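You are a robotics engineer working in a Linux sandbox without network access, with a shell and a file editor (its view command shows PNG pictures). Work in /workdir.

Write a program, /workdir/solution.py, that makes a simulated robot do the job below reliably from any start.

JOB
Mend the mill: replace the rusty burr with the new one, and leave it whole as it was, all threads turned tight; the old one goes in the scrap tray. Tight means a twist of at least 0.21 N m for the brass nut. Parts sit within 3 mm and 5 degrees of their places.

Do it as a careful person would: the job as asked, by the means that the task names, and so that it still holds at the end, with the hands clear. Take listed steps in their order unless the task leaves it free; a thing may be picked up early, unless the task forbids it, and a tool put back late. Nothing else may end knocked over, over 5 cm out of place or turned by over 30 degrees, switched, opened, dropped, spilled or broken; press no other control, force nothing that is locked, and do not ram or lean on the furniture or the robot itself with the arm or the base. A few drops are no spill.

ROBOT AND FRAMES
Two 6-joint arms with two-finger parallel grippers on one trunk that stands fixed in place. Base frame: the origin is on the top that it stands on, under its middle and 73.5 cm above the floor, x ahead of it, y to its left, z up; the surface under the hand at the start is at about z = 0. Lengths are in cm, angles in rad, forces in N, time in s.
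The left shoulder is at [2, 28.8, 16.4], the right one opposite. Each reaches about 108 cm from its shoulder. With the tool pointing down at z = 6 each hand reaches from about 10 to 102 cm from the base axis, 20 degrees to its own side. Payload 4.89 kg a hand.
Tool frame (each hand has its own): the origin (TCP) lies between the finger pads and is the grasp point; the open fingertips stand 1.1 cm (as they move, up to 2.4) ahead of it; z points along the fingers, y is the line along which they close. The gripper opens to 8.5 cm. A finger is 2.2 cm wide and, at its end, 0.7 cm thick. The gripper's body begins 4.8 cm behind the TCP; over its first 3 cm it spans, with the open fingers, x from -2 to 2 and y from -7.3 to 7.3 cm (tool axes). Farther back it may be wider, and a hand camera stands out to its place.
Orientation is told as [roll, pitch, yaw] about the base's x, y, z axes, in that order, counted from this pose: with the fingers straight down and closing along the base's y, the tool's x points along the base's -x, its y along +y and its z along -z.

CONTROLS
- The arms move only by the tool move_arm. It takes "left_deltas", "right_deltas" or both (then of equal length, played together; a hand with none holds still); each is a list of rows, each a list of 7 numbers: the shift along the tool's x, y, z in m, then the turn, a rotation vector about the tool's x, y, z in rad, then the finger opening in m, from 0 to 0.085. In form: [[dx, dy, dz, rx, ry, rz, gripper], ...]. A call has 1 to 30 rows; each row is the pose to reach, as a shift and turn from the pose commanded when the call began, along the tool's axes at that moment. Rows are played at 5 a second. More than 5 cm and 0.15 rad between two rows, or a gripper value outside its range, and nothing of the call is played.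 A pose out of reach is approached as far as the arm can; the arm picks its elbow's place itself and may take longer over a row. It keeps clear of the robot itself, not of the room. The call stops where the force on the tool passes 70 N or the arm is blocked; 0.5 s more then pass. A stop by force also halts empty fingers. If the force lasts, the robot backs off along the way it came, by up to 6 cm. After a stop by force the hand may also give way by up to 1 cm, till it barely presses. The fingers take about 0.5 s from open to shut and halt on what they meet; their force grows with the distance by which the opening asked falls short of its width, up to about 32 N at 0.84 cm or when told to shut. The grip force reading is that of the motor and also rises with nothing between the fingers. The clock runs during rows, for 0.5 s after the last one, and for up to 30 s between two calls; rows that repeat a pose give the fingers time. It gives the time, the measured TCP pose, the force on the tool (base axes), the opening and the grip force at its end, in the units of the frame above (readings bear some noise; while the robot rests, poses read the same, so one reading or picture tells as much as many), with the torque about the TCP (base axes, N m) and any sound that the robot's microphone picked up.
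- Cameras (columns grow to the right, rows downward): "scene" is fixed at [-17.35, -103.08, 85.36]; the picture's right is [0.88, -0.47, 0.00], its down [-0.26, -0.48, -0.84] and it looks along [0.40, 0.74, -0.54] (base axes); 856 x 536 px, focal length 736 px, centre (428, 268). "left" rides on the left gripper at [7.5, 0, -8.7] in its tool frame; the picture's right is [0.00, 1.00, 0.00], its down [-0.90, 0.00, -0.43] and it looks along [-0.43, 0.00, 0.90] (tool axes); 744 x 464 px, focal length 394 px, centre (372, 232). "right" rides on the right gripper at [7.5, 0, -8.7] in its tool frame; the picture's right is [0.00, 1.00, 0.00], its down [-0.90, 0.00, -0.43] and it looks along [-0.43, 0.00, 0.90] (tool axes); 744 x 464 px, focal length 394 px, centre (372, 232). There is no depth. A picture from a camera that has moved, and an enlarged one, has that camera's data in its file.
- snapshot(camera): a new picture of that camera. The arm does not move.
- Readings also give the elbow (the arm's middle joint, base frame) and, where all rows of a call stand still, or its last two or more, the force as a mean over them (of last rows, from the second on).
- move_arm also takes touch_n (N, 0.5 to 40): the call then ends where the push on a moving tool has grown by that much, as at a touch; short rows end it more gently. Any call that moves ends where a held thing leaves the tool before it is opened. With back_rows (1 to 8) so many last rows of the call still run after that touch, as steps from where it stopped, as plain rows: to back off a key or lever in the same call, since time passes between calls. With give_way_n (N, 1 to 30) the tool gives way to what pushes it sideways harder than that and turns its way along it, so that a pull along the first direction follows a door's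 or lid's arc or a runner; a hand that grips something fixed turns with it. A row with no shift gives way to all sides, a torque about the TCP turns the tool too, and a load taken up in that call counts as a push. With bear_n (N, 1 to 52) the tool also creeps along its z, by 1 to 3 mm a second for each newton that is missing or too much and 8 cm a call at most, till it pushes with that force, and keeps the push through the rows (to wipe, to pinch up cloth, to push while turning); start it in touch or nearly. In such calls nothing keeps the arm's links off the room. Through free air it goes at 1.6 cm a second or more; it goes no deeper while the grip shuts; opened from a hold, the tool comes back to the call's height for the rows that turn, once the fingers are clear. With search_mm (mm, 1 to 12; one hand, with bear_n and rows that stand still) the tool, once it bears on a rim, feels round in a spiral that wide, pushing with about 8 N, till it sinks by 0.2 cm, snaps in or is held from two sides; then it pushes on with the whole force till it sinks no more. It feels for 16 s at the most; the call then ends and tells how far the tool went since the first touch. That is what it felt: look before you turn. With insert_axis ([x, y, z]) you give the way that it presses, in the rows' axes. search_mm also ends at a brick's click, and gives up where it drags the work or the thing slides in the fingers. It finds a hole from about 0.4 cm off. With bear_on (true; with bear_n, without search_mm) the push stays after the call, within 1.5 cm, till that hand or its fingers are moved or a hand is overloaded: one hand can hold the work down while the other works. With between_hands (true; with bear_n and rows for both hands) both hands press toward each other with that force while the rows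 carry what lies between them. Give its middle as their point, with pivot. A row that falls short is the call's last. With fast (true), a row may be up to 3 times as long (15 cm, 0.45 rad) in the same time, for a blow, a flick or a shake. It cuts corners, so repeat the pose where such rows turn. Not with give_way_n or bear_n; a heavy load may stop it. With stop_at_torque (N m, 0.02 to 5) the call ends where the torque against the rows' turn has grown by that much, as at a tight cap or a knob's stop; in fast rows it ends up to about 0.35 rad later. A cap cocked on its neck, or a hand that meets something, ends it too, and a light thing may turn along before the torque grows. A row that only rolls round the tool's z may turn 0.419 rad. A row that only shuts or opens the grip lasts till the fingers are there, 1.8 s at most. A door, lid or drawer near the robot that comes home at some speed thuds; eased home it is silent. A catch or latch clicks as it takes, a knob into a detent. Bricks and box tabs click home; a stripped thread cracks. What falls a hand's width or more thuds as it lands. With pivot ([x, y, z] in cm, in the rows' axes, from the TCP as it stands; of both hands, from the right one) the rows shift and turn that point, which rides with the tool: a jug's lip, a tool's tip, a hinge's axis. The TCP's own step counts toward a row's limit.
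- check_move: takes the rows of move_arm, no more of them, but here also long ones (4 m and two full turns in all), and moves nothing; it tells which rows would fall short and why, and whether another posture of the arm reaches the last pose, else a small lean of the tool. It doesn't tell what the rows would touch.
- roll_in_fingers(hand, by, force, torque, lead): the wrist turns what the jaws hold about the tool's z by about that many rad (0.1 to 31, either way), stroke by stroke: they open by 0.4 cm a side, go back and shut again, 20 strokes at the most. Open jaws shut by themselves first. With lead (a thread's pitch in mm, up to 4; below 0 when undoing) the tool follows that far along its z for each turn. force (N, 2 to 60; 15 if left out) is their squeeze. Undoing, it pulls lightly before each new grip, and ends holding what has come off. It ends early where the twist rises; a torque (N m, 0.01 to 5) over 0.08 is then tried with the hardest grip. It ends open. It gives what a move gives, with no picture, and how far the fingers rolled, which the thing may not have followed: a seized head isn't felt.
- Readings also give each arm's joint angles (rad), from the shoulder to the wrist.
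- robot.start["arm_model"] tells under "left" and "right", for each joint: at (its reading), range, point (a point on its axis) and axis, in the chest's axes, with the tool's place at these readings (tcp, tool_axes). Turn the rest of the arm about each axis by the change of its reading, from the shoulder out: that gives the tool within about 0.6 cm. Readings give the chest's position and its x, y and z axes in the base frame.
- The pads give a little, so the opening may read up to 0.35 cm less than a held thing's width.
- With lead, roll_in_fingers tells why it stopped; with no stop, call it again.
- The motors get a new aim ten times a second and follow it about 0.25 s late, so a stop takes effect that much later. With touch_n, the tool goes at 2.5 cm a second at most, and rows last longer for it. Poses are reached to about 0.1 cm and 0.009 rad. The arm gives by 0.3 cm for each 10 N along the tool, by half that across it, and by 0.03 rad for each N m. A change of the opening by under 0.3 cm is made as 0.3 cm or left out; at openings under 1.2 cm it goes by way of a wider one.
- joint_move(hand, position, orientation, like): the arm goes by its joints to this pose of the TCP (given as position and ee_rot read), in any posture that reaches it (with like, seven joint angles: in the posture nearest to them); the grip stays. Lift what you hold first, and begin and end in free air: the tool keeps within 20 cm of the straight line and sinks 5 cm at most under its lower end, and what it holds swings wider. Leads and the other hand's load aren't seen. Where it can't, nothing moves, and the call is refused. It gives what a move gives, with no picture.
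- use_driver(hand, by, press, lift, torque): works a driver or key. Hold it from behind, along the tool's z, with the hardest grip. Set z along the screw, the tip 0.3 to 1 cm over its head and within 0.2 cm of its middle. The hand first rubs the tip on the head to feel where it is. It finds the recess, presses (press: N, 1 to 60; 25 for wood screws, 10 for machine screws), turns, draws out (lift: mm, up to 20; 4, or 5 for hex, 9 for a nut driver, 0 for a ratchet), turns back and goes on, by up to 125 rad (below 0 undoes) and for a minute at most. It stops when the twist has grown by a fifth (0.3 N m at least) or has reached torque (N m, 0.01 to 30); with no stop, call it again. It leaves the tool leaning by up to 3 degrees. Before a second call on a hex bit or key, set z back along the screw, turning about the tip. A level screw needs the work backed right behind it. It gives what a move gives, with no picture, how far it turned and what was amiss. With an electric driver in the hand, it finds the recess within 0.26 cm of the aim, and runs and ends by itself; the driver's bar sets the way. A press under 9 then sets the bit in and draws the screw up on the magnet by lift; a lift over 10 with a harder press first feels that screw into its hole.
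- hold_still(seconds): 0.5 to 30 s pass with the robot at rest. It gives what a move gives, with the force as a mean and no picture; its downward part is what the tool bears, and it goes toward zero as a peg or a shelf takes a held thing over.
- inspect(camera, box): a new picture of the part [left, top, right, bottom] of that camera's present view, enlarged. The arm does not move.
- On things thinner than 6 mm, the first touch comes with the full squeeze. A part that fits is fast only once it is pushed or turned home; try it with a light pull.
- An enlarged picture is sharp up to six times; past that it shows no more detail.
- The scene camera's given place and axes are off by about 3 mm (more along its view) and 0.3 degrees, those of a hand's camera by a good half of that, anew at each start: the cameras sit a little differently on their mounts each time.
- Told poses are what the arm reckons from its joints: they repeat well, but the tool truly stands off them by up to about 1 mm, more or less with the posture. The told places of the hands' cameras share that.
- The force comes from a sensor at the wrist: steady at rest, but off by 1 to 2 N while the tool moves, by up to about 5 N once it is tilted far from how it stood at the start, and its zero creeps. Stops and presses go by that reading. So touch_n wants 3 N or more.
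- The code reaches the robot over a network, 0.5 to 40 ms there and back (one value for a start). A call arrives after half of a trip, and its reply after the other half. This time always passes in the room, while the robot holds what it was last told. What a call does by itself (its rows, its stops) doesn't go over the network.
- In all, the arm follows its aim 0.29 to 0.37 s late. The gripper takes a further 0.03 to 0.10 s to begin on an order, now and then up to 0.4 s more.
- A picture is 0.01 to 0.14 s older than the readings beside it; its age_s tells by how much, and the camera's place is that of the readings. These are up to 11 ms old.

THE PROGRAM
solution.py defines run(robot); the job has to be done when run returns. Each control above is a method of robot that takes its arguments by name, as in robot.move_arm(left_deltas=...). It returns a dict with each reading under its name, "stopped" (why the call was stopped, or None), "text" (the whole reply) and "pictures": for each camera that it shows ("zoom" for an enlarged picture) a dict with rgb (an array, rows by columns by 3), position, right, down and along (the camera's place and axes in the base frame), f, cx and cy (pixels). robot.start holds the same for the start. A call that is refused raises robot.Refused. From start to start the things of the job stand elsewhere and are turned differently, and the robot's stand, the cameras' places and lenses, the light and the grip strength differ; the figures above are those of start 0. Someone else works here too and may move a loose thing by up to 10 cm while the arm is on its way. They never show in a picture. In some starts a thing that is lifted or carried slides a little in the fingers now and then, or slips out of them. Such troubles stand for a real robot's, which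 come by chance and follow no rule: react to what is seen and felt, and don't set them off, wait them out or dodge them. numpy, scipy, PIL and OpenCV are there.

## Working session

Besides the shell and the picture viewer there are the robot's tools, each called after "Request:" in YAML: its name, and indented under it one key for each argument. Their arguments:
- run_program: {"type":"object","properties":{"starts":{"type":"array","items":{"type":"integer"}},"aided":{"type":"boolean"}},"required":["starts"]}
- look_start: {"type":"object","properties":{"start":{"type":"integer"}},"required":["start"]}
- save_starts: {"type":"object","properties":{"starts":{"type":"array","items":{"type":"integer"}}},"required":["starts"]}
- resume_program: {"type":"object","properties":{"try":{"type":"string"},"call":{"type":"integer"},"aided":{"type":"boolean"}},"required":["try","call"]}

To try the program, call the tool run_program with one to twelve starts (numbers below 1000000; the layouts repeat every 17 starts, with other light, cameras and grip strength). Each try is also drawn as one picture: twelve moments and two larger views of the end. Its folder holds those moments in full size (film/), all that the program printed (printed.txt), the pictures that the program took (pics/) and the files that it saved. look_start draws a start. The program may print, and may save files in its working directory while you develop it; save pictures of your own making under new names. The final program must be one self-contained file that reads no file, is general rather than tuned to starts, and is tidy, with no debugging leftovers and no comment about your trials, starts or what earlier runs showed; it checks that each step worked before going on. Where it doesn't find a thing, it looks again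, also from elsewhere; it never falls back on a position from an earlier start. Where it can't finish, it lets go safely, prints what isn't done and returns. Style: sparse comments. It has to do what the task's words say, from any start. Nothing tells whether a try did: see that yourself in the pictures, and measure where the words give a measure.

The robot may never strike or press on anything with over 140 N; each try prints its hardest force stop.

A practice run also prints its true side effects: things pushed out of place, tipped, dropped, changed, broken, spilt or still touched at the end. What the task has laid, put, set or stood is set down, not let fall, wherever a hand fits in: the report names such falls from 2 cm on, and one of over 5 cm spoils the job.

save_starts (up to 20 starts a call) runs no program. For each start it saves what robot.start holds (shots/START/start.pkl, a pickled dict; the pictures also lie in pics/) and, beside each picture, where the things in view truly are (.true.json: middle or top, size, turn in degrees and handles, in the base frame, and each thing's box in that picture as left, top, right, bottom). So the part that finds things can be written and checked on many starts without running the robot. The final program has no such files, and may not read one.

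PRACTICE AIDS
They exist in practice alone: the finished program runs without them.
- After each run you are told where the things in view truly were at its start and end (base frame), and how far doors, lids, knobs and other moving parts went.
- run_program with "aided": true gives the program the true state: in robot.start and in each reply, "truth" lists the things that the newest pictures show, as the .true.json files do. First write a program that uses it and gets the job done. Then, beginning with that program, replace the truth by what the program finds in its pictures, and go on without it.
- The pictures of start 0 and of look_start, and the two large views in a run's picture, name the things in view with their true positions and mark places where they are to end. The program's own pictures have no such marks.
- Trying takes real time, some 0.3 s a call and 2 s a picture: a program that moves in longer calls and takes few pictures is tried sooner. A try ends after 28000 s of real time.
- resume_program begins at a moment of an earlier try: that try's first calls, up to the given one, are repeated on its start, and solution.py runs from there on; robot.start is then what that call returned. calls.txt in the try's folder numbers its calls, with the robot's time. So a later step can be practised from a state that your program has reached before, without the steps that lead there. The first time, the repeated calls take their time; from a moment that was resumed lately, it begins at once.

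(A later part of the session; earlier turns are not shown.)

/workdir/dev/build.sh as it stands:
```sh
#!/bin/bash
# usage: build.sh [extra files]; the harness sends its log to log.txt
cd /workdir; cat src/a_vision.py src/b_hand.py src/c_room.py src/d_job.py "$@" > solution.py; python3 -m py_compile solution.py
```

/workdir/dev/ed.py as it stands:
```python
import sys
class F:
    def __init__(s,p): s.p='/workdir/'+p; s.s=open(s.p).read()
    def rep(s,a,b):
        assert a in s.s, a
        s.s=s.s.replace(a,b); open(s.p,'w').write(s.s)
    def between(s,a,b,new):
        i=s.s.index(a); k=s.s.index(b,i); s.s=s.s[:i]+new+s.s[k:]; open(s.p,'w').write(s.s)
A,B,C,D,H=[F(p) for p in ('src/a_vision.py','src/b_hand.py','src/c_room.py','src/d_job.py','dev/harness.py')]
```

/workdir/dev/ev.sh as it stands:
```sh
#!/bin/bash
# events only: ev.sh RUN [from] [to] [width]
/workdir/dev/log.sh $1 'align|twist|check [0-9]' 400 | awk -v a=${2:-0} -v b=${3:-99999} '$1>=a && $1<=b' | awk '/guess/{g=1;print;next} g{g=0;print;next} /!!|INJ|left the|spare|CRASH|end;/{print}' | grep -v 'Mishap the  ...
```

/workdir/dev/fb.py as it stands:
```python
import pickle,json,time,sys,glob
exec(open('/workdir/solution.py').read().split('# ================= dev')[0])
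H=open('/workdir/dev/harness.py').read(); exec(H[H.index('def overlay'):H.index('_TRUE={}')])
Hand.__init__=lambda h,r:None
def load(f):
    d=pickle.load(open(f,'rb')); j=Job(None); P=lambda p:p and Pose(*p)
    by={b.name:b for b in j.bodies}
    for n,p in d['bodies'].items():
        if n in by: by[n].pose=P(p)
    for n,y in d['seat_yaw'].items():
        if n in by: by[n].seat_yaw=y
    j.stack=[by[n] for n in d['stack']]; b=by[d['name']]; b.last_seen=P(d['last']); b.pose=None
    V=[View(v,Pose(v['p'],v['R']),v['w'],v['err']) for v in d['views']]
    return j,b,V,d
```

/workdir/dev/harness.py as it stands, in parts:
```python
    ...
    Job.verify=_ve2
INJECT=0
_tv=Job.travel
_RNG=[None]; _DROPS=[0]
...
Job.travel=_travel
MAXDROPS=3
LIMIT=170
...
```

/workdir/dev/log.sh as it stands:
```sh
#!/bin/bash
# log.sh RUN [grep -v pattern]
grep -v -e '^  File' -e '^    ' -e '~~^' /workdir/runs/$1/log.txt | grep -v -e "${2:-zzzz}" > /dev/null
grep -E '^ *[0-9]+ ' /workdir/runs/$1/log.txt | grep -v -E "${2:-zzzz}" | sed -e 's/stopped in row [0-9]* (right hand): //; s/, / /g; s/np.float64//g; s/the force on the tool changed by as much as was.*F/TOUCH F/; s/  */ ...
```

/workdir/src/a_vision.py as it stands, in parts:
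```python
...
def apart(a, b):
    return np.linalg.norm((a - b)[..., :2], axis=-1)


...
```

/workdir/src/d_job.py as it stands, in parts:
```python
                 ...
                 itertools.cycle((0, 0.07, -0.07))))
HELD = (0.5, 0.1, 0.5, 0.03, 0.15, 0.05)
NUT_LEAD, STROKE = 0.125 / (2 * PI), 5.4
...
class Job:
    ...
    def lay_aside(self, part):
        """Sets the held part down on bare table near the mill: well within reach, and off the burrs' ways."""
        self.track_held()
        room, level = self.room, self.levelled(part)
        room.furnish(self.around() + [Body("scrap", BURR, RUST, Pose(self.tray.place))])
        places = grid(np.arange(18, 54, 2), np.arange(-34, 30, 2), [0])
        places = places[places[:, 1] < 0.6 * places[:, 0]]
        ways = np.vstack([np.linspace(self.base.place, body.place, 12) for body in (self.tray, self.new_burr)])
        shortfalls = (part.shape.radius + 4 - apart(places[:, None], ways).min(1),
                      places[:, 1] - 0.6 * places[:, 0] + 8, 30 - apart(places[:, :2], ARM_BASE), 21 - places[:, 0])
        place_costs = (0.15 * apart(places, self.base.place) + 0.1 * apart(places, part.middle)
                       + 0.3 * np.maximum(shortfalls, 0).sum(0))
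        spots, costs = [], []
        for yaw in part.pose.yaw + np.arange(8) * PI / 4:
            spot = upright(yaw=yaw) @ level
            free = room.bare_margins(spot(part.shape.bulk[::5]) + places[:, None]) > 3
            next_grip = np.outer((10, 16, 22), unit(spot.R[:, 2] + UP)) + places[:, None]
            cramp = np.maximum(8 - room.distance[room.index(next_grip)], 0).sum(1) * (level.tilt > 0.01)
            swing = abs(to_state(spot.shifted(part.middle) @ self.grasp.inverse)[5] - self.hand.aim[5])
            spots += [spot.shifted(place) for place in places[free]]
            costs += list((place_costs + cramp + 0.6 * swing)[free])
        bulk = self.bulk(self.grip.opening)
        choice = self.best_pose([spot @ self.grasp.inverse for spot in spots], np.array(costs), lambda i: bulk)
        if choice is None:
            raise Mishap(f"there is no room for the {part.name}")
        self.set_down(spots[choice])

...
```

```bash
cd /workdir; cat dev/t8.py; cat dev/show.py; python3 dev/show.py /tmp/a.jpg 025_start29/close_340 028_start47/close_544 2>&1 | tail -5
```

```text
exec(open('dev/fb.py').read())
from multiprocessing import Pool
NAME=sys.argv[1]
def one(f):
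    j,b,V,d=load(f)
    if len(V)<2 or not d['truth'] or NAME not in b.name: return None
    guess=Pose(*d['guess']); s=j.outward(b); c=np.array(d['truth']['centre']); t=time.process_time()
    near=apart(guess(b.shape.middle),c)<3.5
    if not near and b.shape is CRANK: return
    m,p=locate(V,s,guess,j.around(b),isinstance(b,Part))
    tilt=np.degrees(p.tilt); tt=d['truth']['tilt']
    if b.shape is SPACER: tilt,tt=min(tilt,180-tilt),min(tt,180-tt)
    ok=apart(p(b.shape.middle),c)<1.0 and abs(tilt-tt)<8
    r='%s %.2f %s %s true t%d z%.1f got t%.0f z%.2f %.0fs'%('RIGHT' if ok else 'wrong' if near else 'far',m,f[5:-4],b.name,d['truth']['tilt'],c[2],np.degrees(p.tilt),p(b.shape.middle)[2],time.process_time()-t)
    print(r,flush=True)
cv2.setNumThreads(1)
Pool(2).map(one,sorted(glob.glob('runs/%s_*/close_*.pkl'%(sys.argv[2] if sys.argv[2:] else '02[3-9]')))[::-1],1)
import sys,pickle,cv2,numpy as np
ims=[]
for f in sys.argv[2:]:
    d=pickle.load(open('runs/%s.pkl'%f,'rb'))
    for v in d['views'][:3]: ims.append(cv2.resize(v['rgb'],(558,348),interpolation=cv2.INTER_AREA))
    while len(ims)%3: ims.append(ims[0]*0)
cv2.imwrite(sys.argv[1],np.vstack([np.hstack(ims[i:i+3]) for i in range(0,len(ims),3)])[...,::-1])
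```

View /tmp/a.jpg

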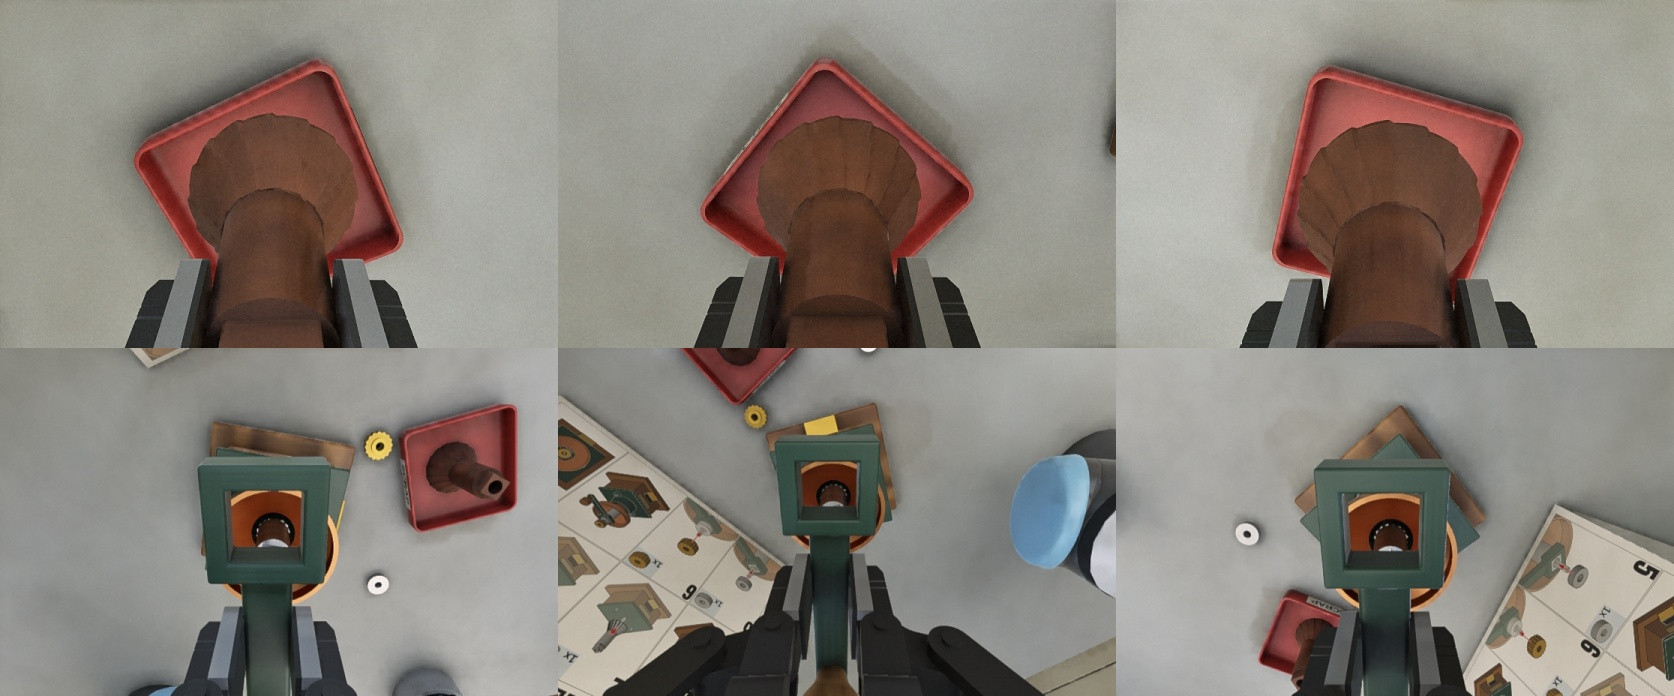

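```bash
cd /workdir; dev/log.sh 025_start29 'align' 170 | awk '$1>=320 && $1<=350'; echo; dev/log.sh 028_start47 'align' 170 | awk '$1>=505 && $1<=570'
```

```text
 322 == find scrap tray t=571 
 340 guess [50.6 -25.4 1.4] t0 -> ok cpu 150
 340 scrap tray q0.80 [50.62 -25.47 -0.00] y53.9 t0.0 TRUE [50.7 -25.4] y-36.0 t0 z0.0 #31
 340 == lay_aside rusty burr t=593 try 2
 343 rusty burr q0.70 [33.91 -18.00 2.05] y-65.3 t0.4 grasp [-0.02 -0.00 -8.16] rpy[-0.1 -0.3 0.1] TRUE [34.1 -18.0] y-155.0 t1 z1.9 #32
 345 stop: TOUCH; the [34.07 -17.99 8.24] F [-0.3 0.3 -3.2] w 3.08
 348 rusty burr q0.82 [34.01 -17.99 0.00] y-65.0 t0.0 TRUE [34.1 -18.0] y-155.0 t0 z0.0 #33
 348 == scrap rusty burr t=603 try 4
 348 == take rusty burr t=603 try 4

 507 stop: TOUCH; the [34.36 9.59 16.89] F [0.1 0.6 -2.3] w 0.56
 510 mill q0.89 [36.79 14.47 0.01] y154.4 t0.0 TRUE [36.7 14.4] y-25.0 t0 z0.0 #87
 511 hopper q0.90 [36.79 14.48 8.50] y154.6 t0.0 TRUE [36.7 14.5] y155.0 t0 z8.5 #88
 511 == mount crank t=949 try 2
 511 == take crank t=949 try 2
 515 crank q0.87 [41.65 -20.12 0.00] y-23.8 t0.0 TRUE [45.9 -22.0] y-24.0 t0 z0.0 #89
 518 grip w 1.6 F [ 0.4 -0.7 0.6]
 520 crank q0.85 [41.62 -20.07 3.09] y-23.9 t2.0 grasp [-4.18 -0.00 -2.39] rpy[1.6 1.4 0.3] TRUE [45.9 -22.0] y-24.0 t0 z3.0 #90
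 523 mill q0.88 [36.82 14.46 0.01] y155.1 t0.0 TRUE [36.7 14.4] y-25.0 t0 z0.0 #91
 523 !! check_mill Mishap the mill is not where it was
 523 == recover t=970 try 2
 526 == find mill t=974 try 2
 544 guess [36.7 14.6 10.3] t0 -> ok cpu 261
 544 mill q0.84 [36.81 14.46 -0.00] y64.9 t0.0 TRUE [36.7 14.4] y-25.0 t0 z0.0 #92
 544 == lay_aside crank t=996 try 3
 547 crank q0.83 [45.51 -20.29 1.95] y-20.0 t0.7 grasp [-4.19 0.01 -2.36] rpy[2.1 1.8 0.1] TRUE [49.9 -21.9] y-20.0 t2 z1.8 #93
 549 stop: TOUCH; the [49.34 -21.65 2.6] F [0.2 -0.1 -1.4] w 1.6
 552 crank q0.84 [45.42 -20.38 0.00] y-19.4 t0.0 TRUE [49.9 -21.9] y-20.0 t0 z0.0 #94
 552 == mount crank t=1010 try 3
 552 == take crank t=1010 try 3
 555 crank q0.79 [45.46 -20.37 -0.00] y-19.5 t0.0 TRUE [49.9 -21.9] y-20.0 t0 z0.0 #95
 558 grip w 1.6 F [ 0.5 -0.2 0.4]
 560 crank q0.84 [45.47 -20.40 3.05] y-19.7 t2.1 grasp [-4.17 0.02 -2.45] rpy[1.4 1.4 -0.1] TRUE [49.9 -22.0] y-20.0 t0 z3.0 #96
 563 mill q0.89 [36.81 14.45 0.00] y155.1 t0.0 TRUE [36.7 14.4] y-25.0 t0 z0.0 #97
 564 crank q0.80 [36.68 14.40 23.75] y-25.0 t0.4 grasp [-4.16 -0.00 -2.48] rpy[1.0 1.2 0.0] TRUE [40.9 12.5] y-25.0 t2 z23.6 #98
 570 stop: TOUCH; the [40.46 12.78 19.48] F [-0.7 -0.4 -0.5] w 1.6
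```

```bash
cd /workdir; cat > /tmp/e.py <<'E'
exec(open('dev/ed.py').read())
D.rep("""                       + 0.3 * np.maximum(shortfalls, 0).sum(0))
""","""                       + 0.3 * np.maximum(shortfalls, 0).sum(0)
                       + np.maximum(apart(places, EASY_REACH) - 11, 0) * (level.tilt > 0.01))
""")
D.rep("HELD = (0.5,","EASY_REACH = np.array([40, -14, 0])\nHELD = (0.5,")
H.rep("INJECT=0\n","INJECT=0.2\n")
H.rep("MAXDROPS=3","MAXDROPS=2")
E
python3 /tmp/e.py; dev/build.sh dev/harness.py; cp -r src src_v034
```

```text
(no output)
```

Request:
run_program:
  starts: [63,64,65,66,67,68,69,70,71,72,73,74]
  aided: true

```text
start 63: the program ran to its end; ended at 713 s after 459 calls; force stops 0; side effects: none; picture: runs/034_start63/film.png
truly, at the start (base frame, cm): mill base middle [38.3, -1.7, 10.3], turned -85.0 degrees; new burr middle [39.0, 21.0, 4.9], turned -50.0 degrees; mill hopper middle [38.4, -1.7, 12.2], turned -85.0 degrees; mill crank middle [38.8, -6.4, 18.9], turned -85.0 degrees; spacer middle [38.4, -1.7, 18.8], turned -85.0 degrees; brass nut middle [38.4, -1.7, 20.1], turned -85.0 degrees; rusty burr middle [38.4, -1.7, 13.4], turned -85.0 degrees; mill scrap top [49.8, -23.3, 0.4], turned -52.0 degrees; leaflet middle [63.8, 12.7, 13.3], turned -94.0 degrees; scrap tray middle [49.8, -23.3, 1.4], turned -52.0 degrees
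truly, at the end (base frame, cm): mill base middle [38.3, -1.7, 10.3], turned -85.0 degrees; new burr middle [38.4, -1.7, 13.4], turned -85.0 degrees; mill hopper middle [38.4, -1.7, 12.2], turned -85.0 degrees; mill crank middle [21.9, -15.9, 2.1], turned 128.0 degrees; spacer middle [24.0, 8.1, 0.5], turned -131.0 degrees; brass nut middle [20.0, -2.0, 0.9], turned -169.0 degrees; rusty burr middle [49.8, -23.3, 5.3], turned -97.0 degrees; mill scrap top [49.8, -23.3, 0.4], turned -52.0 degrees
Not done, as a step does not take: the crank is not fitted; the spacer is not fitted; the brass nut is not fitted; the nut is not tightened on the new burr

start 64: the program ran to its end; ended at 774 s after 455 calls; force stops 0; side effects: none; picture: runs/034_start64/film.png
truly, at the start (base frame, cm): mill base middle [36.7, 14.4, 10.3], turned -25.0 degrees; new burr middle [20.6, -4.8, 4.9], turned -133.0 degrees; mill hopper middle [36.7, 14.4, 12.2], turned -25.0 degrees; mill crank middle [41.0, 12.4, 18.9], turned -25.0 degrees; spacer middle [36.7, 14.4, 18.8], turned -25.0 degrees; brass nut middle [36.7, 14.5, 20.1], turned -25.0 degrees; rusty burr middle [36.7, 14.4, 13.4], turned -25.0 degrees; mill scrap top [34.8, -7.2, 0.4], turned 180.0 degrees; leaflet middle [66.1, 3.4, 13.3], turned -84.0 degrees; scrap tray middle [34.8, -7.2, 1.4], turned 180.0 degrees
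truly, at the end (base frame, cm): mill base middle [36.7, 14.4, 10.3], turned -25.0 degrees; new burr middle [36.7, 14.5, 13.4], turned -116.0 degrees; mill hopper middle [36.7, 14.5, 12.2], turned -25.0 degrees; mill crank middle [41.0, 12.4, 18.9], turned -26.0 degrees; spacer middle [36.7, 14.5, 18.8], turned 16.0 degrees; brass nut middle [36.7, 14.5, 20.1], turned 102.0 degrees; rusty burr middle [34.9, -7.2, 5.3], turned -45.0 degrees; scrap tray middle [34.8, -7.2, 1.4], turned 180.0 degrees; leaflet middle [66.1, 3.4, 13.3], turned -84.0 degrees

start 65: the program ran to its end; ended at 700 s after 456 calls; force stops 0; side effects: none; picture: runs/034_start65/film.png
truly, at the start (base frame, cm): mill base middle [41.0, 21.6, 10.3], turned -151.0 degrees; new burr middle [40.3, -5.7, 4.9], turned 13.0 degrees; mill hopper middle [41.1, 21.6, 12.2], turned -151.0 degrees; mill crank middle [36.9, 19.2, 18.9], turned -151.0 degrees; spacer middle [41.1, 21.6, 18.8], turned -151.0 degrees; brass nut middle [41.1, 21.6, 20.1], turned -151.0 degrees; rusty burr middle [41.1, 21.6, 13.4], turned -151.0 degrees; mill scrap top [43.6, -19.2, 0.4], turned -71.0 degrees; leaflet middle [69.4, 5.1, 13.3], turned -93.0 degrees; scrap tray middle [43.6, -19.2, 1.4], turned -71.0 degrees
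truly, at the end (base frame, cm): mill base middle [41.0, 21.6, 10.3], turned -151.0 degrees; new burr middle [41.1, 21.6, 13.4], turned 29.0 degrees; mill hopper middle [41.1, 21.6, 12.2], turned -151.0 degrees; mill crank middle [36.9, 19.3, 18.9], turned -152.0 degrees; spacer middle [41.1, 21.6, 18.8], turned -150.0 degrees; brass nut middle [41.1, 21.6, 20.1], turned 146.0 degrees; rusty burr middle [43.7, -19.2, 5.3], turned -117.0 degrees; mill scrap top [43.6, -19.2, 0.4], turned -71.0 degrees

start 66: the program ran to its end; ended at 856 s after 508 calls; force stops 0; side effects: none; picture: runs/034_start66/film.png
truly, at the start (base frame, cm): mill base middle [35.9, 12.6, 10.3], turned -138.0 degrees; new burr middle [15.7, -5.3, 4.9], turned -15.0 degrees; mill hopper middle [35.9, 12.6, 12.2], turned -138.0 degrees; mill crank middle [32.4, 9.4, 18.9], turned -139.0 degrees; spacer middle [35.9, 12.6, 18.8], turned -138.0 degrees; brass nut middle [35.9, 12.6, 20.1], turned -138.0 degrees; rusty burr middle [35.9, 12.6, 13.4], turned -138.0 degrees; mill scrap top [30.9, -19.6, 0.4], turned -114.0 degrees; leaflet middle [62.9, 6.0, 13.3], turned -83.0 degrees; scrap tray middle [30.9, -19.6, 1.4], turned -114.0 degrees
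truly, at the end (base frame, cm): mill base middle [35.9, 12.6, 10.3], turned -139.0 degrees; new burr middle [36.0, 12.6, 13.4], turned -51.0 degrees; mill hopper middle [36.0, 12.6, 12.2], turned -139.0 degrees; mill crank middle [32.3, 9.5, 18.9], turned -141.0 degrees; spacer middle [36.0, 12.6, 18.8], turned -125.0 degrees; brass nut middle [36.0, 12.6, 20.1], turned 112.0 degrees; rusty burr middle [30.0, -19.6, 2.5], turned -120.0 degrees; leaflet middle [62.9, 6.0, 13.3], turned -83.0 degrees

start 67: the program ran to its end; ended at 813 s after 502 calls; force stops 0; side effects: none; picture: runs/034_start67/film.png
truly, at the start (base frame, cm): mill base middle [33.2, 8.7, 10.3], turned -112.0 degrees; new burr middle [38.2, -11.6, 4.9], turned -48.0 degrees; mill hopper middle [33.2, 8.7, 12.2], turned -112.0 degrees; mill crank middle [31.4, 4.2, 18.9], turned -112.0 degrees; spacer middle [33.2, 8.7, 18.8], turned -112.0 degrees; brass nut middle [33.2, 8.7, 20.1], turned -112.0 degrees; rusty burr middle [33.2, 8.7, 13.4], turned -112.0 degrees; mill scrap top [18.1, -12.7, 0.4], turned 67.0 degrees
truly, at the end (base frame, cm): mill base middle [33.2, 8.7, 10.3], turned -112.0 degrees; new burr middle [33.3, 8.7, 13.4], turned -23.0 degrees; mill hopper middle [33.3, 8.7, 12.2], turned -112.0 degrees; mill crank middle [31.4, 4.3, 18.9], turned -114.0 degrees; spacer middle [33.3, 8.7, 18.8], turned -112.0 degrees; brass nut middle [33.2, 8.7, 20.1], turned 94.0 degrees; rusty burr middle [18.1, -12.7, 5.3], turned -159.0 degrees; mill scrap top [18.0, -12.8, 0.4], turned 66.0 degrees; scrap tray middle [18.0, -12.8, 1.4], turned 66.0 degrees

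start 68: the program ran to its end; ended at 708 s after 464 calls; force stops 0; side effects: none; picture: runs/034_start68/film.png
truly, at the start (base frame, cm): mill base middle [26.7, 7.1, 10.3], turned -138.0 degrees; new burr middle [41.5, -14.7, 4.9], turned 68.0 degrees; mill hopper middle [26.7, 7.1, 12.2], turned -138.0 degrees; mill crank middle [23.1, 3.9, 18.9], turned -138.0 degrees; spacer middle [26.7, 7.1, 18.8], turned -138.0 degrees; brass nut middle [26.7, 7.1, 20.1], turned -138.0 degrees; rusty burr middle [26.7, 7.1, 13.4], turned -138.0 degrees; mill scrap top [35.6, -28.1, 0.4], turned -105.0 degrees; leaflet middle [61.5, 6.7, 13.3], turned -94.0 degrees; scrap tray middle [35.6, -28.1, 1.4], turned -105.0 degrees
truly, at the end (base frame, cm): mill base middle [26.7, 7.1, 10.3], turned -138.0 degrees; new burr middle [26.7, 7.1, 13.4], turned 132.0 degrees; mill hopper middle [26.7, 7.1, 12.2], turned -138.0 degrees; mill crank middle [23.2, 3.9, 18.9], turned -139.0 degrees; spacer middle [26.8, 7.1, 18.8], turned 176.0 degrees; brass nut middle [26.7, 7.1, 20.1], turned 112.0 degrees; rusty burr middle [35.6, -28.1, 5.3], turned -150.0 degrees; mill scrap top [35.6, -28.1, 0.4], turned -105.0 degrees

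start 69: the program ran to its end; ended at 677 s after 412 calls; force stops 0; side effects: none; picture: runs/034_start69/film.png
truly, at the start (base frame, cm): mill base middle [40.4, 5.9, 10.3], turned -95.0 degrees; new burr middle [21.9, -7.7, 4.9], turned 157.0 degrees; mill hopper middle [40.4, 5.9, 12.2], turned -95.0 degrees; mill crank middle [39.9, 1.2, 18.9], turned -95.0 degrees; spacer middle [40.4, 5.9, 18.8], turned -95.0 degrees; brass nut middle [40.4, 5.9, 20.1], turned -95.0 degrees; rusty burr middle [40.4, 5.9, 13.4], turned -95.0 degrees; mill scrap top [39.2, -26.7, 0.4], turned -121.0 degrees; scrap tray middle [39.2, -26.7, 1.4], turned -121.0 degrees
truly, at the end (base frame, cm): mill base middle [40.4, 5.9, 10.3], turned -95.0 degrees; new burr middle [40.4, 5.9, 13.4], turned 174.0 degrees; mill hopper middle [40.4, 5.9, 12.2], turned -95.0 degrees; mill crank middle [39.9, 1.1, 18.9], turned -96.0 degrees; spacer middle [40.4, 6.0, 18.8], turned -60.0 degrees; brass nut middle [40.4, 5.9, 20.1], turned 158.0 degrees; rusty burr middle [39.3, -26.8, 5.3], turned -77.0 degrees; mill scrap top [39.2, -26.7, 0.4], turned -121.0 degrees; leaflet middle [66.2, -0.7, 13.3], turned -85.0 degrees; scrap tray middle [39.2, -26.7, 1.4], turned -121.0 degrees

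start 70: the program ran to its end; ended at 848 s after 516 calls; force stops 0; side effects: none; picture: runs/034_start70/film.png
truly, at the start (base frame, cm): mill base middle [26.5, 6.7, 10.3], turned -91.0 degrees; new burr middle [44.4, -12.2, 4.9], turned 110.0 degrees; mill hopper middle [26.5, 6.7, 12.2], turned -91.0 degrees; mill crank middle [26.4, 1.9, 18.9], turned -91.0 degrees; spacer middle [26.5, 6.7, 18.8], turned -91.0 degrees; brass nut middle [26.5, 6.7, 20.1], turned -91.0 degrees; rusty burr middle [26.5, 6.7, 13.4], turned -91.0 degrees; mill scrap top [46.6, -33.0, 0.4], turned -105.0 degrees; leaflet middle [68.5, 2.4, 13.3], turned -92.0 degrees
truly, at the end (base frame, cm): mill base middle [26.5, 6.7, 10.3], turned -91.0 degrees; new burr middle [26.6, 6.6, 13.4], turned 179.0 degrees; mill hopper middle [26.6, 6.6, 12.2], turned -91.0 degrees; mill crank middle [26.5, 1.9, 18.9], turned -91.0 degrees; spacer middle [26.6, 6.7, 18.8], turned -142.0 degrees; brass nut middle [26.5, 6.7, 20.1], turned 162.0 degrees; rusty burr middle [46.6, -33.0, 5.3], turned -151.0 degrees; mill scrap top [46.6, -33.0, 0.4], turned -105.0 degrees

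start 71: the program ran to its end; ended at 763 s after 493 calls; force stops 0; side effects: none; picture: runs/034_start71/film.png
truly, at the start (base frame, cm): mill base middle [38.5, 16.4, 10.3], turned -66.0 degrees; new burr middle [23.2, -0.8, 4.9], turned -173.0 degrees; mill hopper middle [38.5, 16.4, 12.2], turned -66.0 degrees; mill crank middle [40.5, 12.0, 18.9], turned -66.0 degrees; spacer middle [38.5, 16.4, 18.8], turned -66.0 degrees; brass nut middle [38.5, 16.4, 20.1], turned -66.0 degrees; rusty burr middle [38.5, 16.4, 13.4], turned -66.0 degrees; mill scrap top [42.6, -13.1, 0.4], turned -89.0 degrees; scrap tray middle [42.6, -13.1, 1.4], turned -89.0 degrees; leaflet middle [65.8, 8.1, 13.3], turned -92.0 degrees
truly, at the end (base frame, cm): mill base middle [38.5, 16.4, 10.3], turned -66.0 degrees; new burr middle [38.6, 16.4, 13.4], turned -157.0 degrees; mill hopper middle [38.6, 16.4, 12.2], turned -66.0 degrees; mill crank middle [40.5, 12.0, 18.9], turned -67.0 degrees; spacer middle [38.6, 16.4, 18.8], turned -81.0 degrees; brass nut middle [38.5, 16.4, 20.1], turned -63.0 degrees; rusty burr middle [42.6, -13.1, 5.3], turned -44.0 degrees; mill scrap top [42.6, -13.1, 0.4], turned -89.0 degrees; leaflet middle [65.8, 8.1, 13.3], turned -92.0 degrees; scrap tray middle [42.6, -13.1, 1.4], turned -89.0 degrees

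start 72: the program ran to its end; ended at 747 s after 449 calls; force stops 0; side effects: none; picture: runs/034_start72/film.png
truly, at the start (base frame, cm): mill base middle [25.5, 11.5, 10.3], turned -79.0 degrees; new burr middle [25.1, -5.4, 4.9], turned 25.0 degrees; mill hopper middle [25.6, 11.5, 12.2], turned -79.0 degrees; mill crank middle [26.5, 6.8, 18.9], turned -79.0 degrees; spacer middle [25.6, 11.5, 18.8], turned -79.0 degrees; brass nut middle [25.6, 11.5, 20.1], turned -79.0 degrees; rusty burr middle [25.6, 11.5, 13.4], turned -79.0 degrees; mill scrap top [25.9, -23.6, 0.4], turned 18.0 degrees; leaflet middle [55.7, -1.5, 13.3], turned -72.0 degrees; scrap tray middle [25.9, -23.6, 1.4], turned 18.0 degrees
truly, at the end (base frame, cm): mill base middle [25.5, 11.5, 10.3], turned -79.0 degrees; new burr middle [25.6, 11.4, 13.4], turned -80.0 degrees; mill hopper middle [25.6, 11.4, 12.2], turned -79.0 degrees; mill crank middle [26.4, 6.7, 18.9], turned -80.0 degrees; spacer middle [25.6, 11.5, 18.8], turned -133.0 degrees; brass nut middle [25.6, 11.5, 20.1], turned -139.0 degrees; rusty burr middle [25.6, -23.7, 5.3], turned -117.0 degrees; mill scrap top [25.9, -23.6, 0.4], turned 18.0 degrees; leaflet middle [55.7, -1.5, 13.3], turned -72.0 degrees

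start 73: the program ran to its end; ended at 818 s after 521 calls; force stops 0; side effects: none; picture: runs/034_start73/film.png
truly, at the start (base frame, cm): mill base middle [24.8, 7.6, 10.3], turned -143.0 degrees; new burr middle [46.9, 7.2, 4.9], turned 46.0 degrees; mill hopper middle [24.8, 7.6, 12.2], turned -143.0 degrees; mill crank middle [21.0, 4.7, 18.9], turned -143.0 degrees; spacer middle [24.8, 7.6, 18.8], turned -143.0 degrees; brass nut middle [24.8, 7.6, 20.1], turned -143.0 degrees; rusty burr middle [24.8, 7.6, 13.4], turned -143.0 degrees; mill scrap top [36.1, -24.2, 0.4], turned -77.0 degrees; leaflet middle [64.1, 4.8, 13.3], turned -94.0 degrees; scrap tray middle [36.1, -24.2, 1.4], turned -77.0 degrees
truly, at the end (base frame, cm): mill base middle [24.8, 7.6, 10.3], turned -143.0 degrees; new burr middle [24.8, 7.5, 13.4], turned 37.0 degrees; mill hopper middle [24.8, 7.5, 12.2], turned -143.0 degrees; mill crank middle [21.0, 4.7, 18.9], turned -144.0 degrees; spacer middle [24.8, 7.5, 18.8], turned -112.0 degrees; brass nut middle [24.8, 7.6, 20.1], turned 156.0 degrees; rusty burr middle [36.1, -24.2, 5.3], turned -122.0 degrees; mill scrap top [36.1, -24.2, 0.4], turned -77.0 degrees

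start 74: the program ran to its end; ended at 826 s after 510 calls; force stops 0; side effects: none; picture: runs/034_start74/film.png
truly, at the start (base frame, cm): mill base middle [43.6, 1.7, 10.3], turned -125.0 degrees; new burr middle [24.3, -11.9, 4.9], turned -120.0 degrees; mill hopper middle [43.6, 1.7, 12.2], turned -125.0 degrees; mill crank middle [40.8, -2.2, 18.9], turned -125.0 degrees; spacer middle [43.6, 1.7, 18.8], turned -125.0 degrees; brass nut middle [43.6, 1.7, 20.1], turned -125.0 degrees; rusty burr middle [43.6, 1.7, 13.4], turned -125.0 degrees; mill scrap top [45.9, -26.6, 0.4], turned -79.0 degrees; scrap tray middle [45.9, -26.6, 1.4], turned -79.0 degrees; leaflet middle [69.7, 2.4, 13.3], turned -85.0 degrees
truly, at the end (base frame, cm): mill base middle [43.6, 1.7, 10.3], turned -125.0 degrees; new burr middle [43.6, 1.8, 13.4], turned -126.0 degrees; mill hopper middle [43.6, 1.8, 12.2], turned -125.0 degrees; mill crank middle [40.8, -2.1, 18.9], turned -126.0 degrees; spacer middle [43.6, 1.7, 18.8], turned -127.0 degrees; brass nut middle [43.6, 1.7, 20.1], turned -76.0 degrees; rusty burr middle [45.2, -27.1, 2.6], turned 157.0 degrees; mill scrap top [45.9, -26.6, 0.4], turned -79.0 degrees; scrap tray middle [45.9, -26.6, 1.4], turned -79.0 degrees; leaflet middle [69.7, 2.4, 13.3], turned -85.0 degrees
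```

```bash
cd /workdir; for s in 63 64 65 66 67 68 69 70 71 72 73 74; do echo "--- $s"; dev/ev.sh 034_start$s 0 99999 135; done
```

```text
--- 63
 214 INJECTED drop of crank at [38.8 -5.9 26.5]
 237 guess [36.1 -36.2 2.0] t0 -> ok cpu 34
 237 crank q0.88 [32.05 -38.90 -0.00] y34.0 t0.0 TRUE [36.0 -36.1] y34.0 t0 z0.0 #40
 247 INJECTED drop of crank at [37.0 -22.3 11.5]
 270 guess [34.6 -25.0 1.0] t166 -> ok cpu 39
 270 crank q0.92 [34.65 -25.21 1.07] y96.8 t164.8 TRUE [34.6 -25.1] y-82.0 t165 z-2.7 #43
 271 spare grip [10.32 -1.26 1.37] w 2.76 tilt in part 134 world 42 rest 44.6 t90 z0.2
 288 !! set_down the crank is not where it was
 310 guess [26.1 -20.0 1.9] t90 -> ok cpu 44
 310 crank q0.84 [26.10 -20.22 1.56] y29.5 t90.2 TRUE [26.0 -20.0] y28.0 t90 z-0.3 #47
 311 spare grip [9.80 -2.03 3.17] w 2.76 tilt in part 89 world 2 rest 40.0 t90 z0.0
 325 !! set_down the crank is not where it was
 347 guess [29.8 -22.2 1.9] t90 -> ok cpu 49
 347 crank q0.86 [30.02 -21.94 1.56] y32.7 t90.2 TRUE [29.9 -21.7] y31.0 t90 z-0.3 #51
 348 spare grip [9.80 -1.53 3.17] w 2.76 tilt in part 89 world 2 rest 40.0 t90 z0.0
 362 !! set_down the crank is not where it was
 384 guess [30.1 -21.8 1.9] t90 -> ok cpu 58
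 384 crank q0.81 [29.93 -21.93 1.55] y35.5 t90.1 TRUE [29.8 -21.7] y34.0 t90 z-0.3 #55
 385 spare grip [9.80 -1.53 2.84] w 2.76 tilt in part 89 world 2 rest 40.0 t90 z0.0
 399 !! set_down the crank is not where it was
 421 guess [30.1 -22.6 1.9] t90 -> ok cpu 63
 421 crank q0.82 [30.03 -22.07 1.54] y38.0 t90.0 TRUE [29.9 -21.8] y36.0 t90 z-0.3 #59
 422 spare grip [9.80 -1.65 3.36] w 2.76 tilt in part 60 world 30 rest 3.2 t0 z0.0
 441 spare grip [9.51 0.12 3.94] w 2.76 tilt in part 30 world 30 rest 0.8 t0 z0.0
 456 !! work Unfinished a step does not take
 459 end; tight False t=713 real 1178 s cpu 66 s
--- 64
 189 INJECTED drop of hopper at [50.5 -24.3 32.3]
 211 guess [55.9 -32.6 6.6] t73 -> ok cpu 30
 211 hopper q0.86 [56.17 -33.62 4.70] y140.0 t72.6 TRUE [56.1 -33.5] y-16.0 t73 z-3.9 #34
 212 spare grip [-4.53 -2.99 8.45] w 0.57 tilt in part 30 world 44 rest 0.8 t0 z0.0
 255 !! check_resting the crank is not where it was
 277 guess [42.4 -29.2 2.0] t0 -> ok cpu 42
 277 crank q0.89 [38.56 -26.29 -0.00] y-40.0 t0.0 TRUE [42.2 -29.3] y-40.0 t0 z0.0 #46
 455 end; tight True t=774 real 1557 s cpu 46 s
--- 65
 456 end; tight True t=700 real 1538 s cpu 29 s
--- 66
 103 INJECTED drop of spacer at [34.2 -5.9 7.2]
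 126 guess [34.1 -6.0 0.5] t0 -> ok cpu 27
 126 spacer q0.88 [34.01 -6.00 -0.00] y14.2 t0.0 TRUE [33.9 -6.0] y-152.0 t0 z0.0 #8
 173 INJECTED drop of rusty burr at [32.1 -13.5 14.1]
 196 guess [28.7 -24.0 4.8] t100 -> no cpu 42
 196 rusty burr q0.32 [26.17 -21.72 -0.11] y118.3 t98.1 TRUE [23.8 -12.2] y-30.0 t100 z-2.5 #22
 205 guess [23.9 -12.2 3.8] t100 -> ok cpu 44
 205 rusty burr q0.75 [23.95 -12.15 2.09] y131.8 t100.1 TRUE [23.8 -12.2] y-30.0 t100 z-2.5 #23
 206 spare grip [-1.26 0.34 6.13] w 2.98 tilt in part 104 world 4 rest 0.0 t100 z-0.2
 222 !! set_down the rusty burr is not where it was
 244 guess [30.0 -19.6 2.4] t100 -> ok cpu 78
 244 rusty burr q0.76 [30.11 -19.65 2.57] y-47.6 t100.5 TRUE [30.0 -19.6] y-120.0 t100 z-2.1 #28
 508 end; tight True t=856 real 1716 s cpu 83 s
--- 67
 86 INJECTED drop of brass nut at [39.6 -4.7 15.6]
 109 guess [50.7 -11.0 0.8] t0 -> ok cpu 26
 109 brass nut q0.76 [50.67 -11.07 -0.01] y23.4 t0.0 TRUE [50.7 -11.0] y-78.0 t0 z0.0 #3
 237 INJECTED drop of crank at [31.6 4.7 26.5]
 260 guess [25.7 -24.5 2.0] t0 -> ok cpu 38
 260 crank q0.93 [22.00 -27.60 -0.00] y38.1 t0.0 TRUE [25.8 -24.6] y38.0 t0 z0.0 #39
 289 !! pinch the spacer is not where it was
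 311 guess [50.0 -25.1 0.5] t0 -> ok cpu 41
 311 spacer q0.78 [49.87 -25.13 -0.00] y-25.0 t0.0 TRUE [49.9 -25.1] y-121.0 t0 z0.0 #47
 502 end; tight True t=813 real 1635 s cpu 44 s
--- 68
 464 end; tight True t=708 real 1541 s cpu 30 s
--- 69
 138 SLIP [38.65 26.37 10.24] F [0.6 -0.8 0.9] w 0.0
 160 guess [41.2 24.4 3.7] t0 -> ok cpu 28
 160 hopper q0.91 [41.35 24.33 -0.01] y85.3 t0.0 TRUE [41.4 24.4] y-95.0 t0 z0.0 #18
 412 end; tight True t=677 real 1421 s cpu 34 s
--- 70
 175 INJECTED drop of new burr at [34.6 -1.8 19.8]
 197 guess [40.2 -9.6 2.0] t100 -> ok cpu 37
 197 new burr q0.79 [40.20 -9.50 2.02] y-153.2 t99.9 TRUE [40.1 -9.5] y8.0 t100 z-2.5 #28
 198 spare grip [-0.15 0.58 5.23] w 2.98 tilt in part 45 world 55 rest 1.8 t0 z0.0
 202 !! approach the new burr is not where it was
 224 guess [40.2 -9.6 2.0] t100 -> ok cpu 51
 224 new burr q0.79 [40.21 -9.51 2.08] y-152.8 t100.0 TRUE [40.1 -9.5] y8.0 t100 z-2.5 #30
 225 spare grip [-0.18 0.69 5.82] w 2.98 tilt in part 45 world 55 rest 1.8 t0 z0.0
 319 INJECTED drop of spacer at [33.6 9.2 21.5]
 342 guess [48.1 11.6 0.5] t0 -> ok cpu 57
 342 spacer q0.79 [48.10 11.63 -0.00] y18.2 t0.0 TRUE [48.0 11.7] y-168.0 t0 z0.0 #55
 516 end; tight True t=848 real 1704 s cpu 60 s
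--- 71
 198 INJECTED drop of hopper at [23.5 -2.9 12.3]
 221 guess [24.3 -9.0 4.6] t0 -> ok cpu 30
 221 hopper q0.92 [24.39 -9.51 0.49] y10.2 t7.7 TRUE [24.1 -9.1] y-170.0 t8 z-0.5 #34
 493 end; tight True t=763 real 1667 s cpu 35 s
--- 72
 139 INJECTED drop of hopper at [24.0 2.5 30.3]
 162 guess [44.6 -32.2 7.4] t73 -> ok cpu 43
 162 hopper q0.93 [42.74 -29.75 0.49] y13.6 t8.0 TRUE [43.2 -30.1] y-166.0 t8 z-0.6 #18
 192 INJECTED drop of new burr at [25.2 1.6 20.9]
 214 guess [30.5 -7.2 2.0] t100 -> ok cpu 47
 214 new burr q0.78 [30.80 -7.12 2.12] y-168.1 t100.5 TRUE [30.9 -7.2] y33.0 t100 z-2.4 #27
 215 spare grip [-0.60 1.05 5.04] w 2.98 tilt in part 60 world 42 rest 3.2 t0 z0.0
 449 end; tight True t=747 real 1481 s cpu 54 s
--- 73
 172 !! pinch the new burr is not where it was
 194 guess [47.5 -2.0 4.9] t0 -> ok cpu 30
 194 new burr q0.86 [47.42 -2.05 -0.00] y132.7 t0.0 TRUE [47.4 -2.0] y43.0 t0 z0.0 #27
 226 SLIP [22.22 -10.73 12.75] F [-0.3 0.1 0.4] w 0.0
 248 guess [17.5 -14.1 3.7] t0 -> ok cpu 38
 248 hopper q0.93 [17.53 -14.21 -0.01] y126.8 t0.0 TRUE [17.5 -14.1] y-53.0 t0 z0.0 #36
 301 INJECTED drop of spacer at [25.2 0.5 23.5]
 324 guess [28.0 -4.9 0.5] t0 -> ok cpu 42
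 324 spacer q0.90 [28.06 -4.79 -0.00] y21.9 t0.0 TRUE [28.1 -4.7] y-109.0 t0 z0.0 #51
 334 INJECTED drop of spacer at [27.2 -1.4 21.5]
 357 guess [29.7 -3.9 0.5] t0 -> ok cpu 44
 357 spacer q0.79 [29.82 -3.99 -0.00] y-1.1 t0.0 TRUE [29.8 -3.9] y-149.0 t180 z0.0 #54
 521 end; tight True t=818 real 1623 s cpu 47 s
--- 74
 155 INJECTED drop of rusty burr at [45.5 -20.6 14.1]
 178 guess [45.1 -12.3 3.0] t100 -> ok cpu 25
 178 rusty burr q0.80 [45.18 -11.91 3.11] y-66.1 t88.2 TRUE [45.2 -11.8] y2.0 t88 z-0.8 #23
 179 spare grip [0.94 1.62 4.28] w 2.98 tilt in part 104 world 21 rest 0.0 t100 z-0.2
 197 !! set_down the rusty burr is not where it was
 219 guess [45.2 -27.2 2.4] t100 -> ok cpu 66
 219 rusty burr q0.79 [45.13 -27.09 2.59] y104.1 t99.1 TRUE [45.2 -27.1] y157.0 t99 z-2.5 #28
 250 INJECTED drop of hopper at [42.1 17.8 20.5]
 272 guess [46.1 15.6 3.7] t0 -> ok cpu 72
 272 hopper q0.91 [45.56 14.76 1.04] y56.1 t10.4 TRUE [46.0 15.4] y-129.0 t10 z-0.1 #37
 510 end; tight True t=826 real 1700 s cpu 77 s
```

```bash
cd /workdir; cat dev/t12.py dev/t17.py; ls runs/034_start63/state_*; dev/log.sh 034_start63 'align' 170 | awk '$1>=420'
```

```text
exec(open('dev/fb.py').read())
class Un(pickle.Unpickler):
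    def persistent_load(s,n): return globals()[n]
def state(f):
    j=Job(None); j.__dict__.update(Un(open(f,'rb')).load()); return j
if __name__=='__main__':
  ims=[]
  for r in sorted(glob.glob('runs/02[56]_start*')):
    fs=sorted(glob.glob(r+'/state_*.pk'),key=lambda f:int(f.split('_')[-1][:-3]))
    j=state(fs[2]); R=j.room
    im=np.zeros(R.bare.shape+(3,),np.uint8)+60; im[R.bare]=(200,200,200); im[R.ground>20]=(200,60,60); im[R.ground==12]=(60,60,200); im[(R.heights>0)&(R.ground<0)]=(60,200,60)
    im=cv2.resize(im[::-1,::-1],None,fx=3,fy=3,interpolation=cv2.INTER_NEAREST)
    for x in (50,60,70): cv2.line(im,(0,(79-x)*3),(330,(79-x)*3),(255,255,0),1)
    cv2.putText(im,r[-2:],(3,250),0,.6,(255,255,255),1); ims.append(im)
  sheet(ims,'pics/t12.png',6)
__name__='x'
exec(open('dev/t12.py').read())
j=state('runs/%s.pk'%sys.argv[1]); p=getattr(j,sys.argv[2]); print(p.pose.p,np.degrees(p.pose.tilt))
rows=[]; t=time.time()
G=[g for F in p.faces for g in F.grips(p.pose)]; print(len(G),time.time()-t)
C=[g.cost+3*(p.pose@g.pose).tilt**2+p.best_rest(g)[0] for g in G]; print(time.time()-t); n=0
for k,i in enumerate(np.argsort(C)):
    g=G[i]; w=p.pose@g.pose
    if overlap(w(hand_bulk(g.opening,.4)),[p]) or overlap(w(hand_bulk(g.width+.4,.4)),[p]) or any(overlap(w.backed(d)(hand_bulk(g.opening,.9)),[p]) for d in np.arange(1.5,13,1.5)): continue
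    c,r=p.best_rest(g)
    print(k,'%.1f'%C[i],'w',g.width,'p',g.pose.p.round(1),'axis',g.pose.R[:,2].round(2),'close',g.pose.R[:,1].round(2),'cost %.1f tilt %.0f rest %.0f gap %.1f hand %.0f'%(g.cost,np.degrees(w.tilt),np.degrees(r.tilt),r(p.shape.fine)[:,2].min(),np.degrees((r@g.pose).tilt)),'%.0fs'%(time.time()-t)); n+=1
    if n>9: break
runs/034_start63/state_1.pk
runs/034_start63/state_102.pk
runs/034_start63/state_111.pk
runs/034_start63/state_119.pk
runs/034_start63/state_130.pk
runs/034_start63/state_139.pk
runs/034_start63/state_159.pk
runs/034_start63/state_182.pk
runs/034_start63/state_19.pk
runs/034_start63/state_204.pk
runs/034_start63/state_219.pk
runs/034_start63/state_237.pk
runs/034_start63/state_252.pk
runs/034_start63/state_270.pk
runs/034_start63/state_278.pk
runs/034_start63/state_292.pk
runs/034_start63/state_310.pk
runs/034_start63/state_318.pk
runs/034_start63/state_329.pk
runs/034_start63/state_347.pk
runs/034_start63/state_355.pk
runs/034_start63/state_366.pk
runs/034_start63/state_384.pk
runs/034_start63/state_392.pk
runs/034_start63/state_403.pk
runs/034_start63/state_421.pk
runs/034_start63/state_430.pk
runs/034_start63/state_438.pk
runs/034_start63/state_448.pk
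runs/034_start63/state_456.pk
runs/034_start63/state_7.pk
runs/034_start63/state_77.pk
runs/034_start63/state_85.pk
runs/034_start63/state_94.pk
 421 guess [30.1 -22.6 1.9] t90 -> ok cpu 63
 421 crank q0.82 [30.03 -22.07 1.54] y38.0 t90.0 TRUE [29.9 -21.8] y36.0 t90 z-0.3 #59
 421 == mount crank t=649 try 7
 421 == take crank t=649 try 7
 422 spare grip [9.80 -1.65 3.36] w 2.76 tilt in part 60 world 30 rest 3.2 t0 z0.0
 425 crank q0.75 [30.03 -22.04 1.61] y38.2 t90.0 TRUE [29.9 -21.8] y36.0 t90 z-0.3 #60
 428 grip w 2.79 F [1.5 1.9 1.9]
 430 crank q0.89 [28.99 -20.59 4.62] y38.1 t90.2 grasp [2.03 -9.84 -3.06] rpy[-59.9 1.1 89.6] TRUE [28.9 -20.4] y36.0 t90 z2.6 #61
 430 == lay_aside crank t=666 try 6
 433 crank q0.89 [19.37 -28.70 2.03] y83.0 t0.2 grasp [2.04 -9.84 -3.07] rpy[-59.7 1.3 89.6] TRUE [20.0 -23.9] y83.0 t1 z2.0 #62
 435 stop: TOUCH; the [22.34 -19.17 3.43] F [2.0 -2.2 -0.1] w 2.79
 438 crank q0.89 [19.38 -28.72 -0.00] y83.0 t0.0 TRUE [20.0 -23.9] y83.0 t0 z0.0 #63
 438 == mount crank t=678 try 8
 438 == take crank t=678 try 8
 439 check 5 : row 5 (row 5: the arm would meet the robot's body; short by 3.1 cm and 0.0 rad; no clear posture reaches the last pose from here; it does with the tool tur
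 440 check 5 : row 5 (row 5: the arm would meet the robot's body; short by 3.1 cm and 0.0 rad; no clear posture reaches the last pose from here; it does with the tool tur
 441 spare grip [9.51 0.12 3.94] w 2.76 tilt in part 30 world 30 rest 0.8 t0 z0.0
 443 crank q0.88 [19.45 -28.73 0.00] y83.1 t0.0 TRUE [20.0 -23.9] y83.0 t0 z0.0 #64
 446 grip w 2.76 F [ 0.8 -1.3 0.7]
 448 crank q0.89 [20.24 -27.21 3.00] y83.1 t0.4 grasp [-5.66 -3.71 -7.80] rpy[-12.6 -27.6 25.3] TRUE [20.8 -22.4] y83.0 t0 z3.0 #65
 448 == lay_aside crank t=690 try 7
 451 crank q0.90 [24.93 -19.70 1.97] y128.4 t0.2 grasp [-5.64 -3.71 -7.82] rpy[-12.6 -27.7 25.4] TRUE [21.9 -15.9] y128.0 t0 z2.0 #66
 453 stop: TOUCH; the [19.0 -12.17 3.94] F [0.6 0.6 2.4] w 2.76
 456 crank q0.87 [24.96 -19.65 0.00] y128.3 t0.0 TRUE [21.9 -15.9] y128.0 t0 z0.0 #67
 456 !! work Unfinished a step does not take
 456 == withdraw t=699 try 9
 459 end; tight False t=713 real 1178 s cpu 66 s
```

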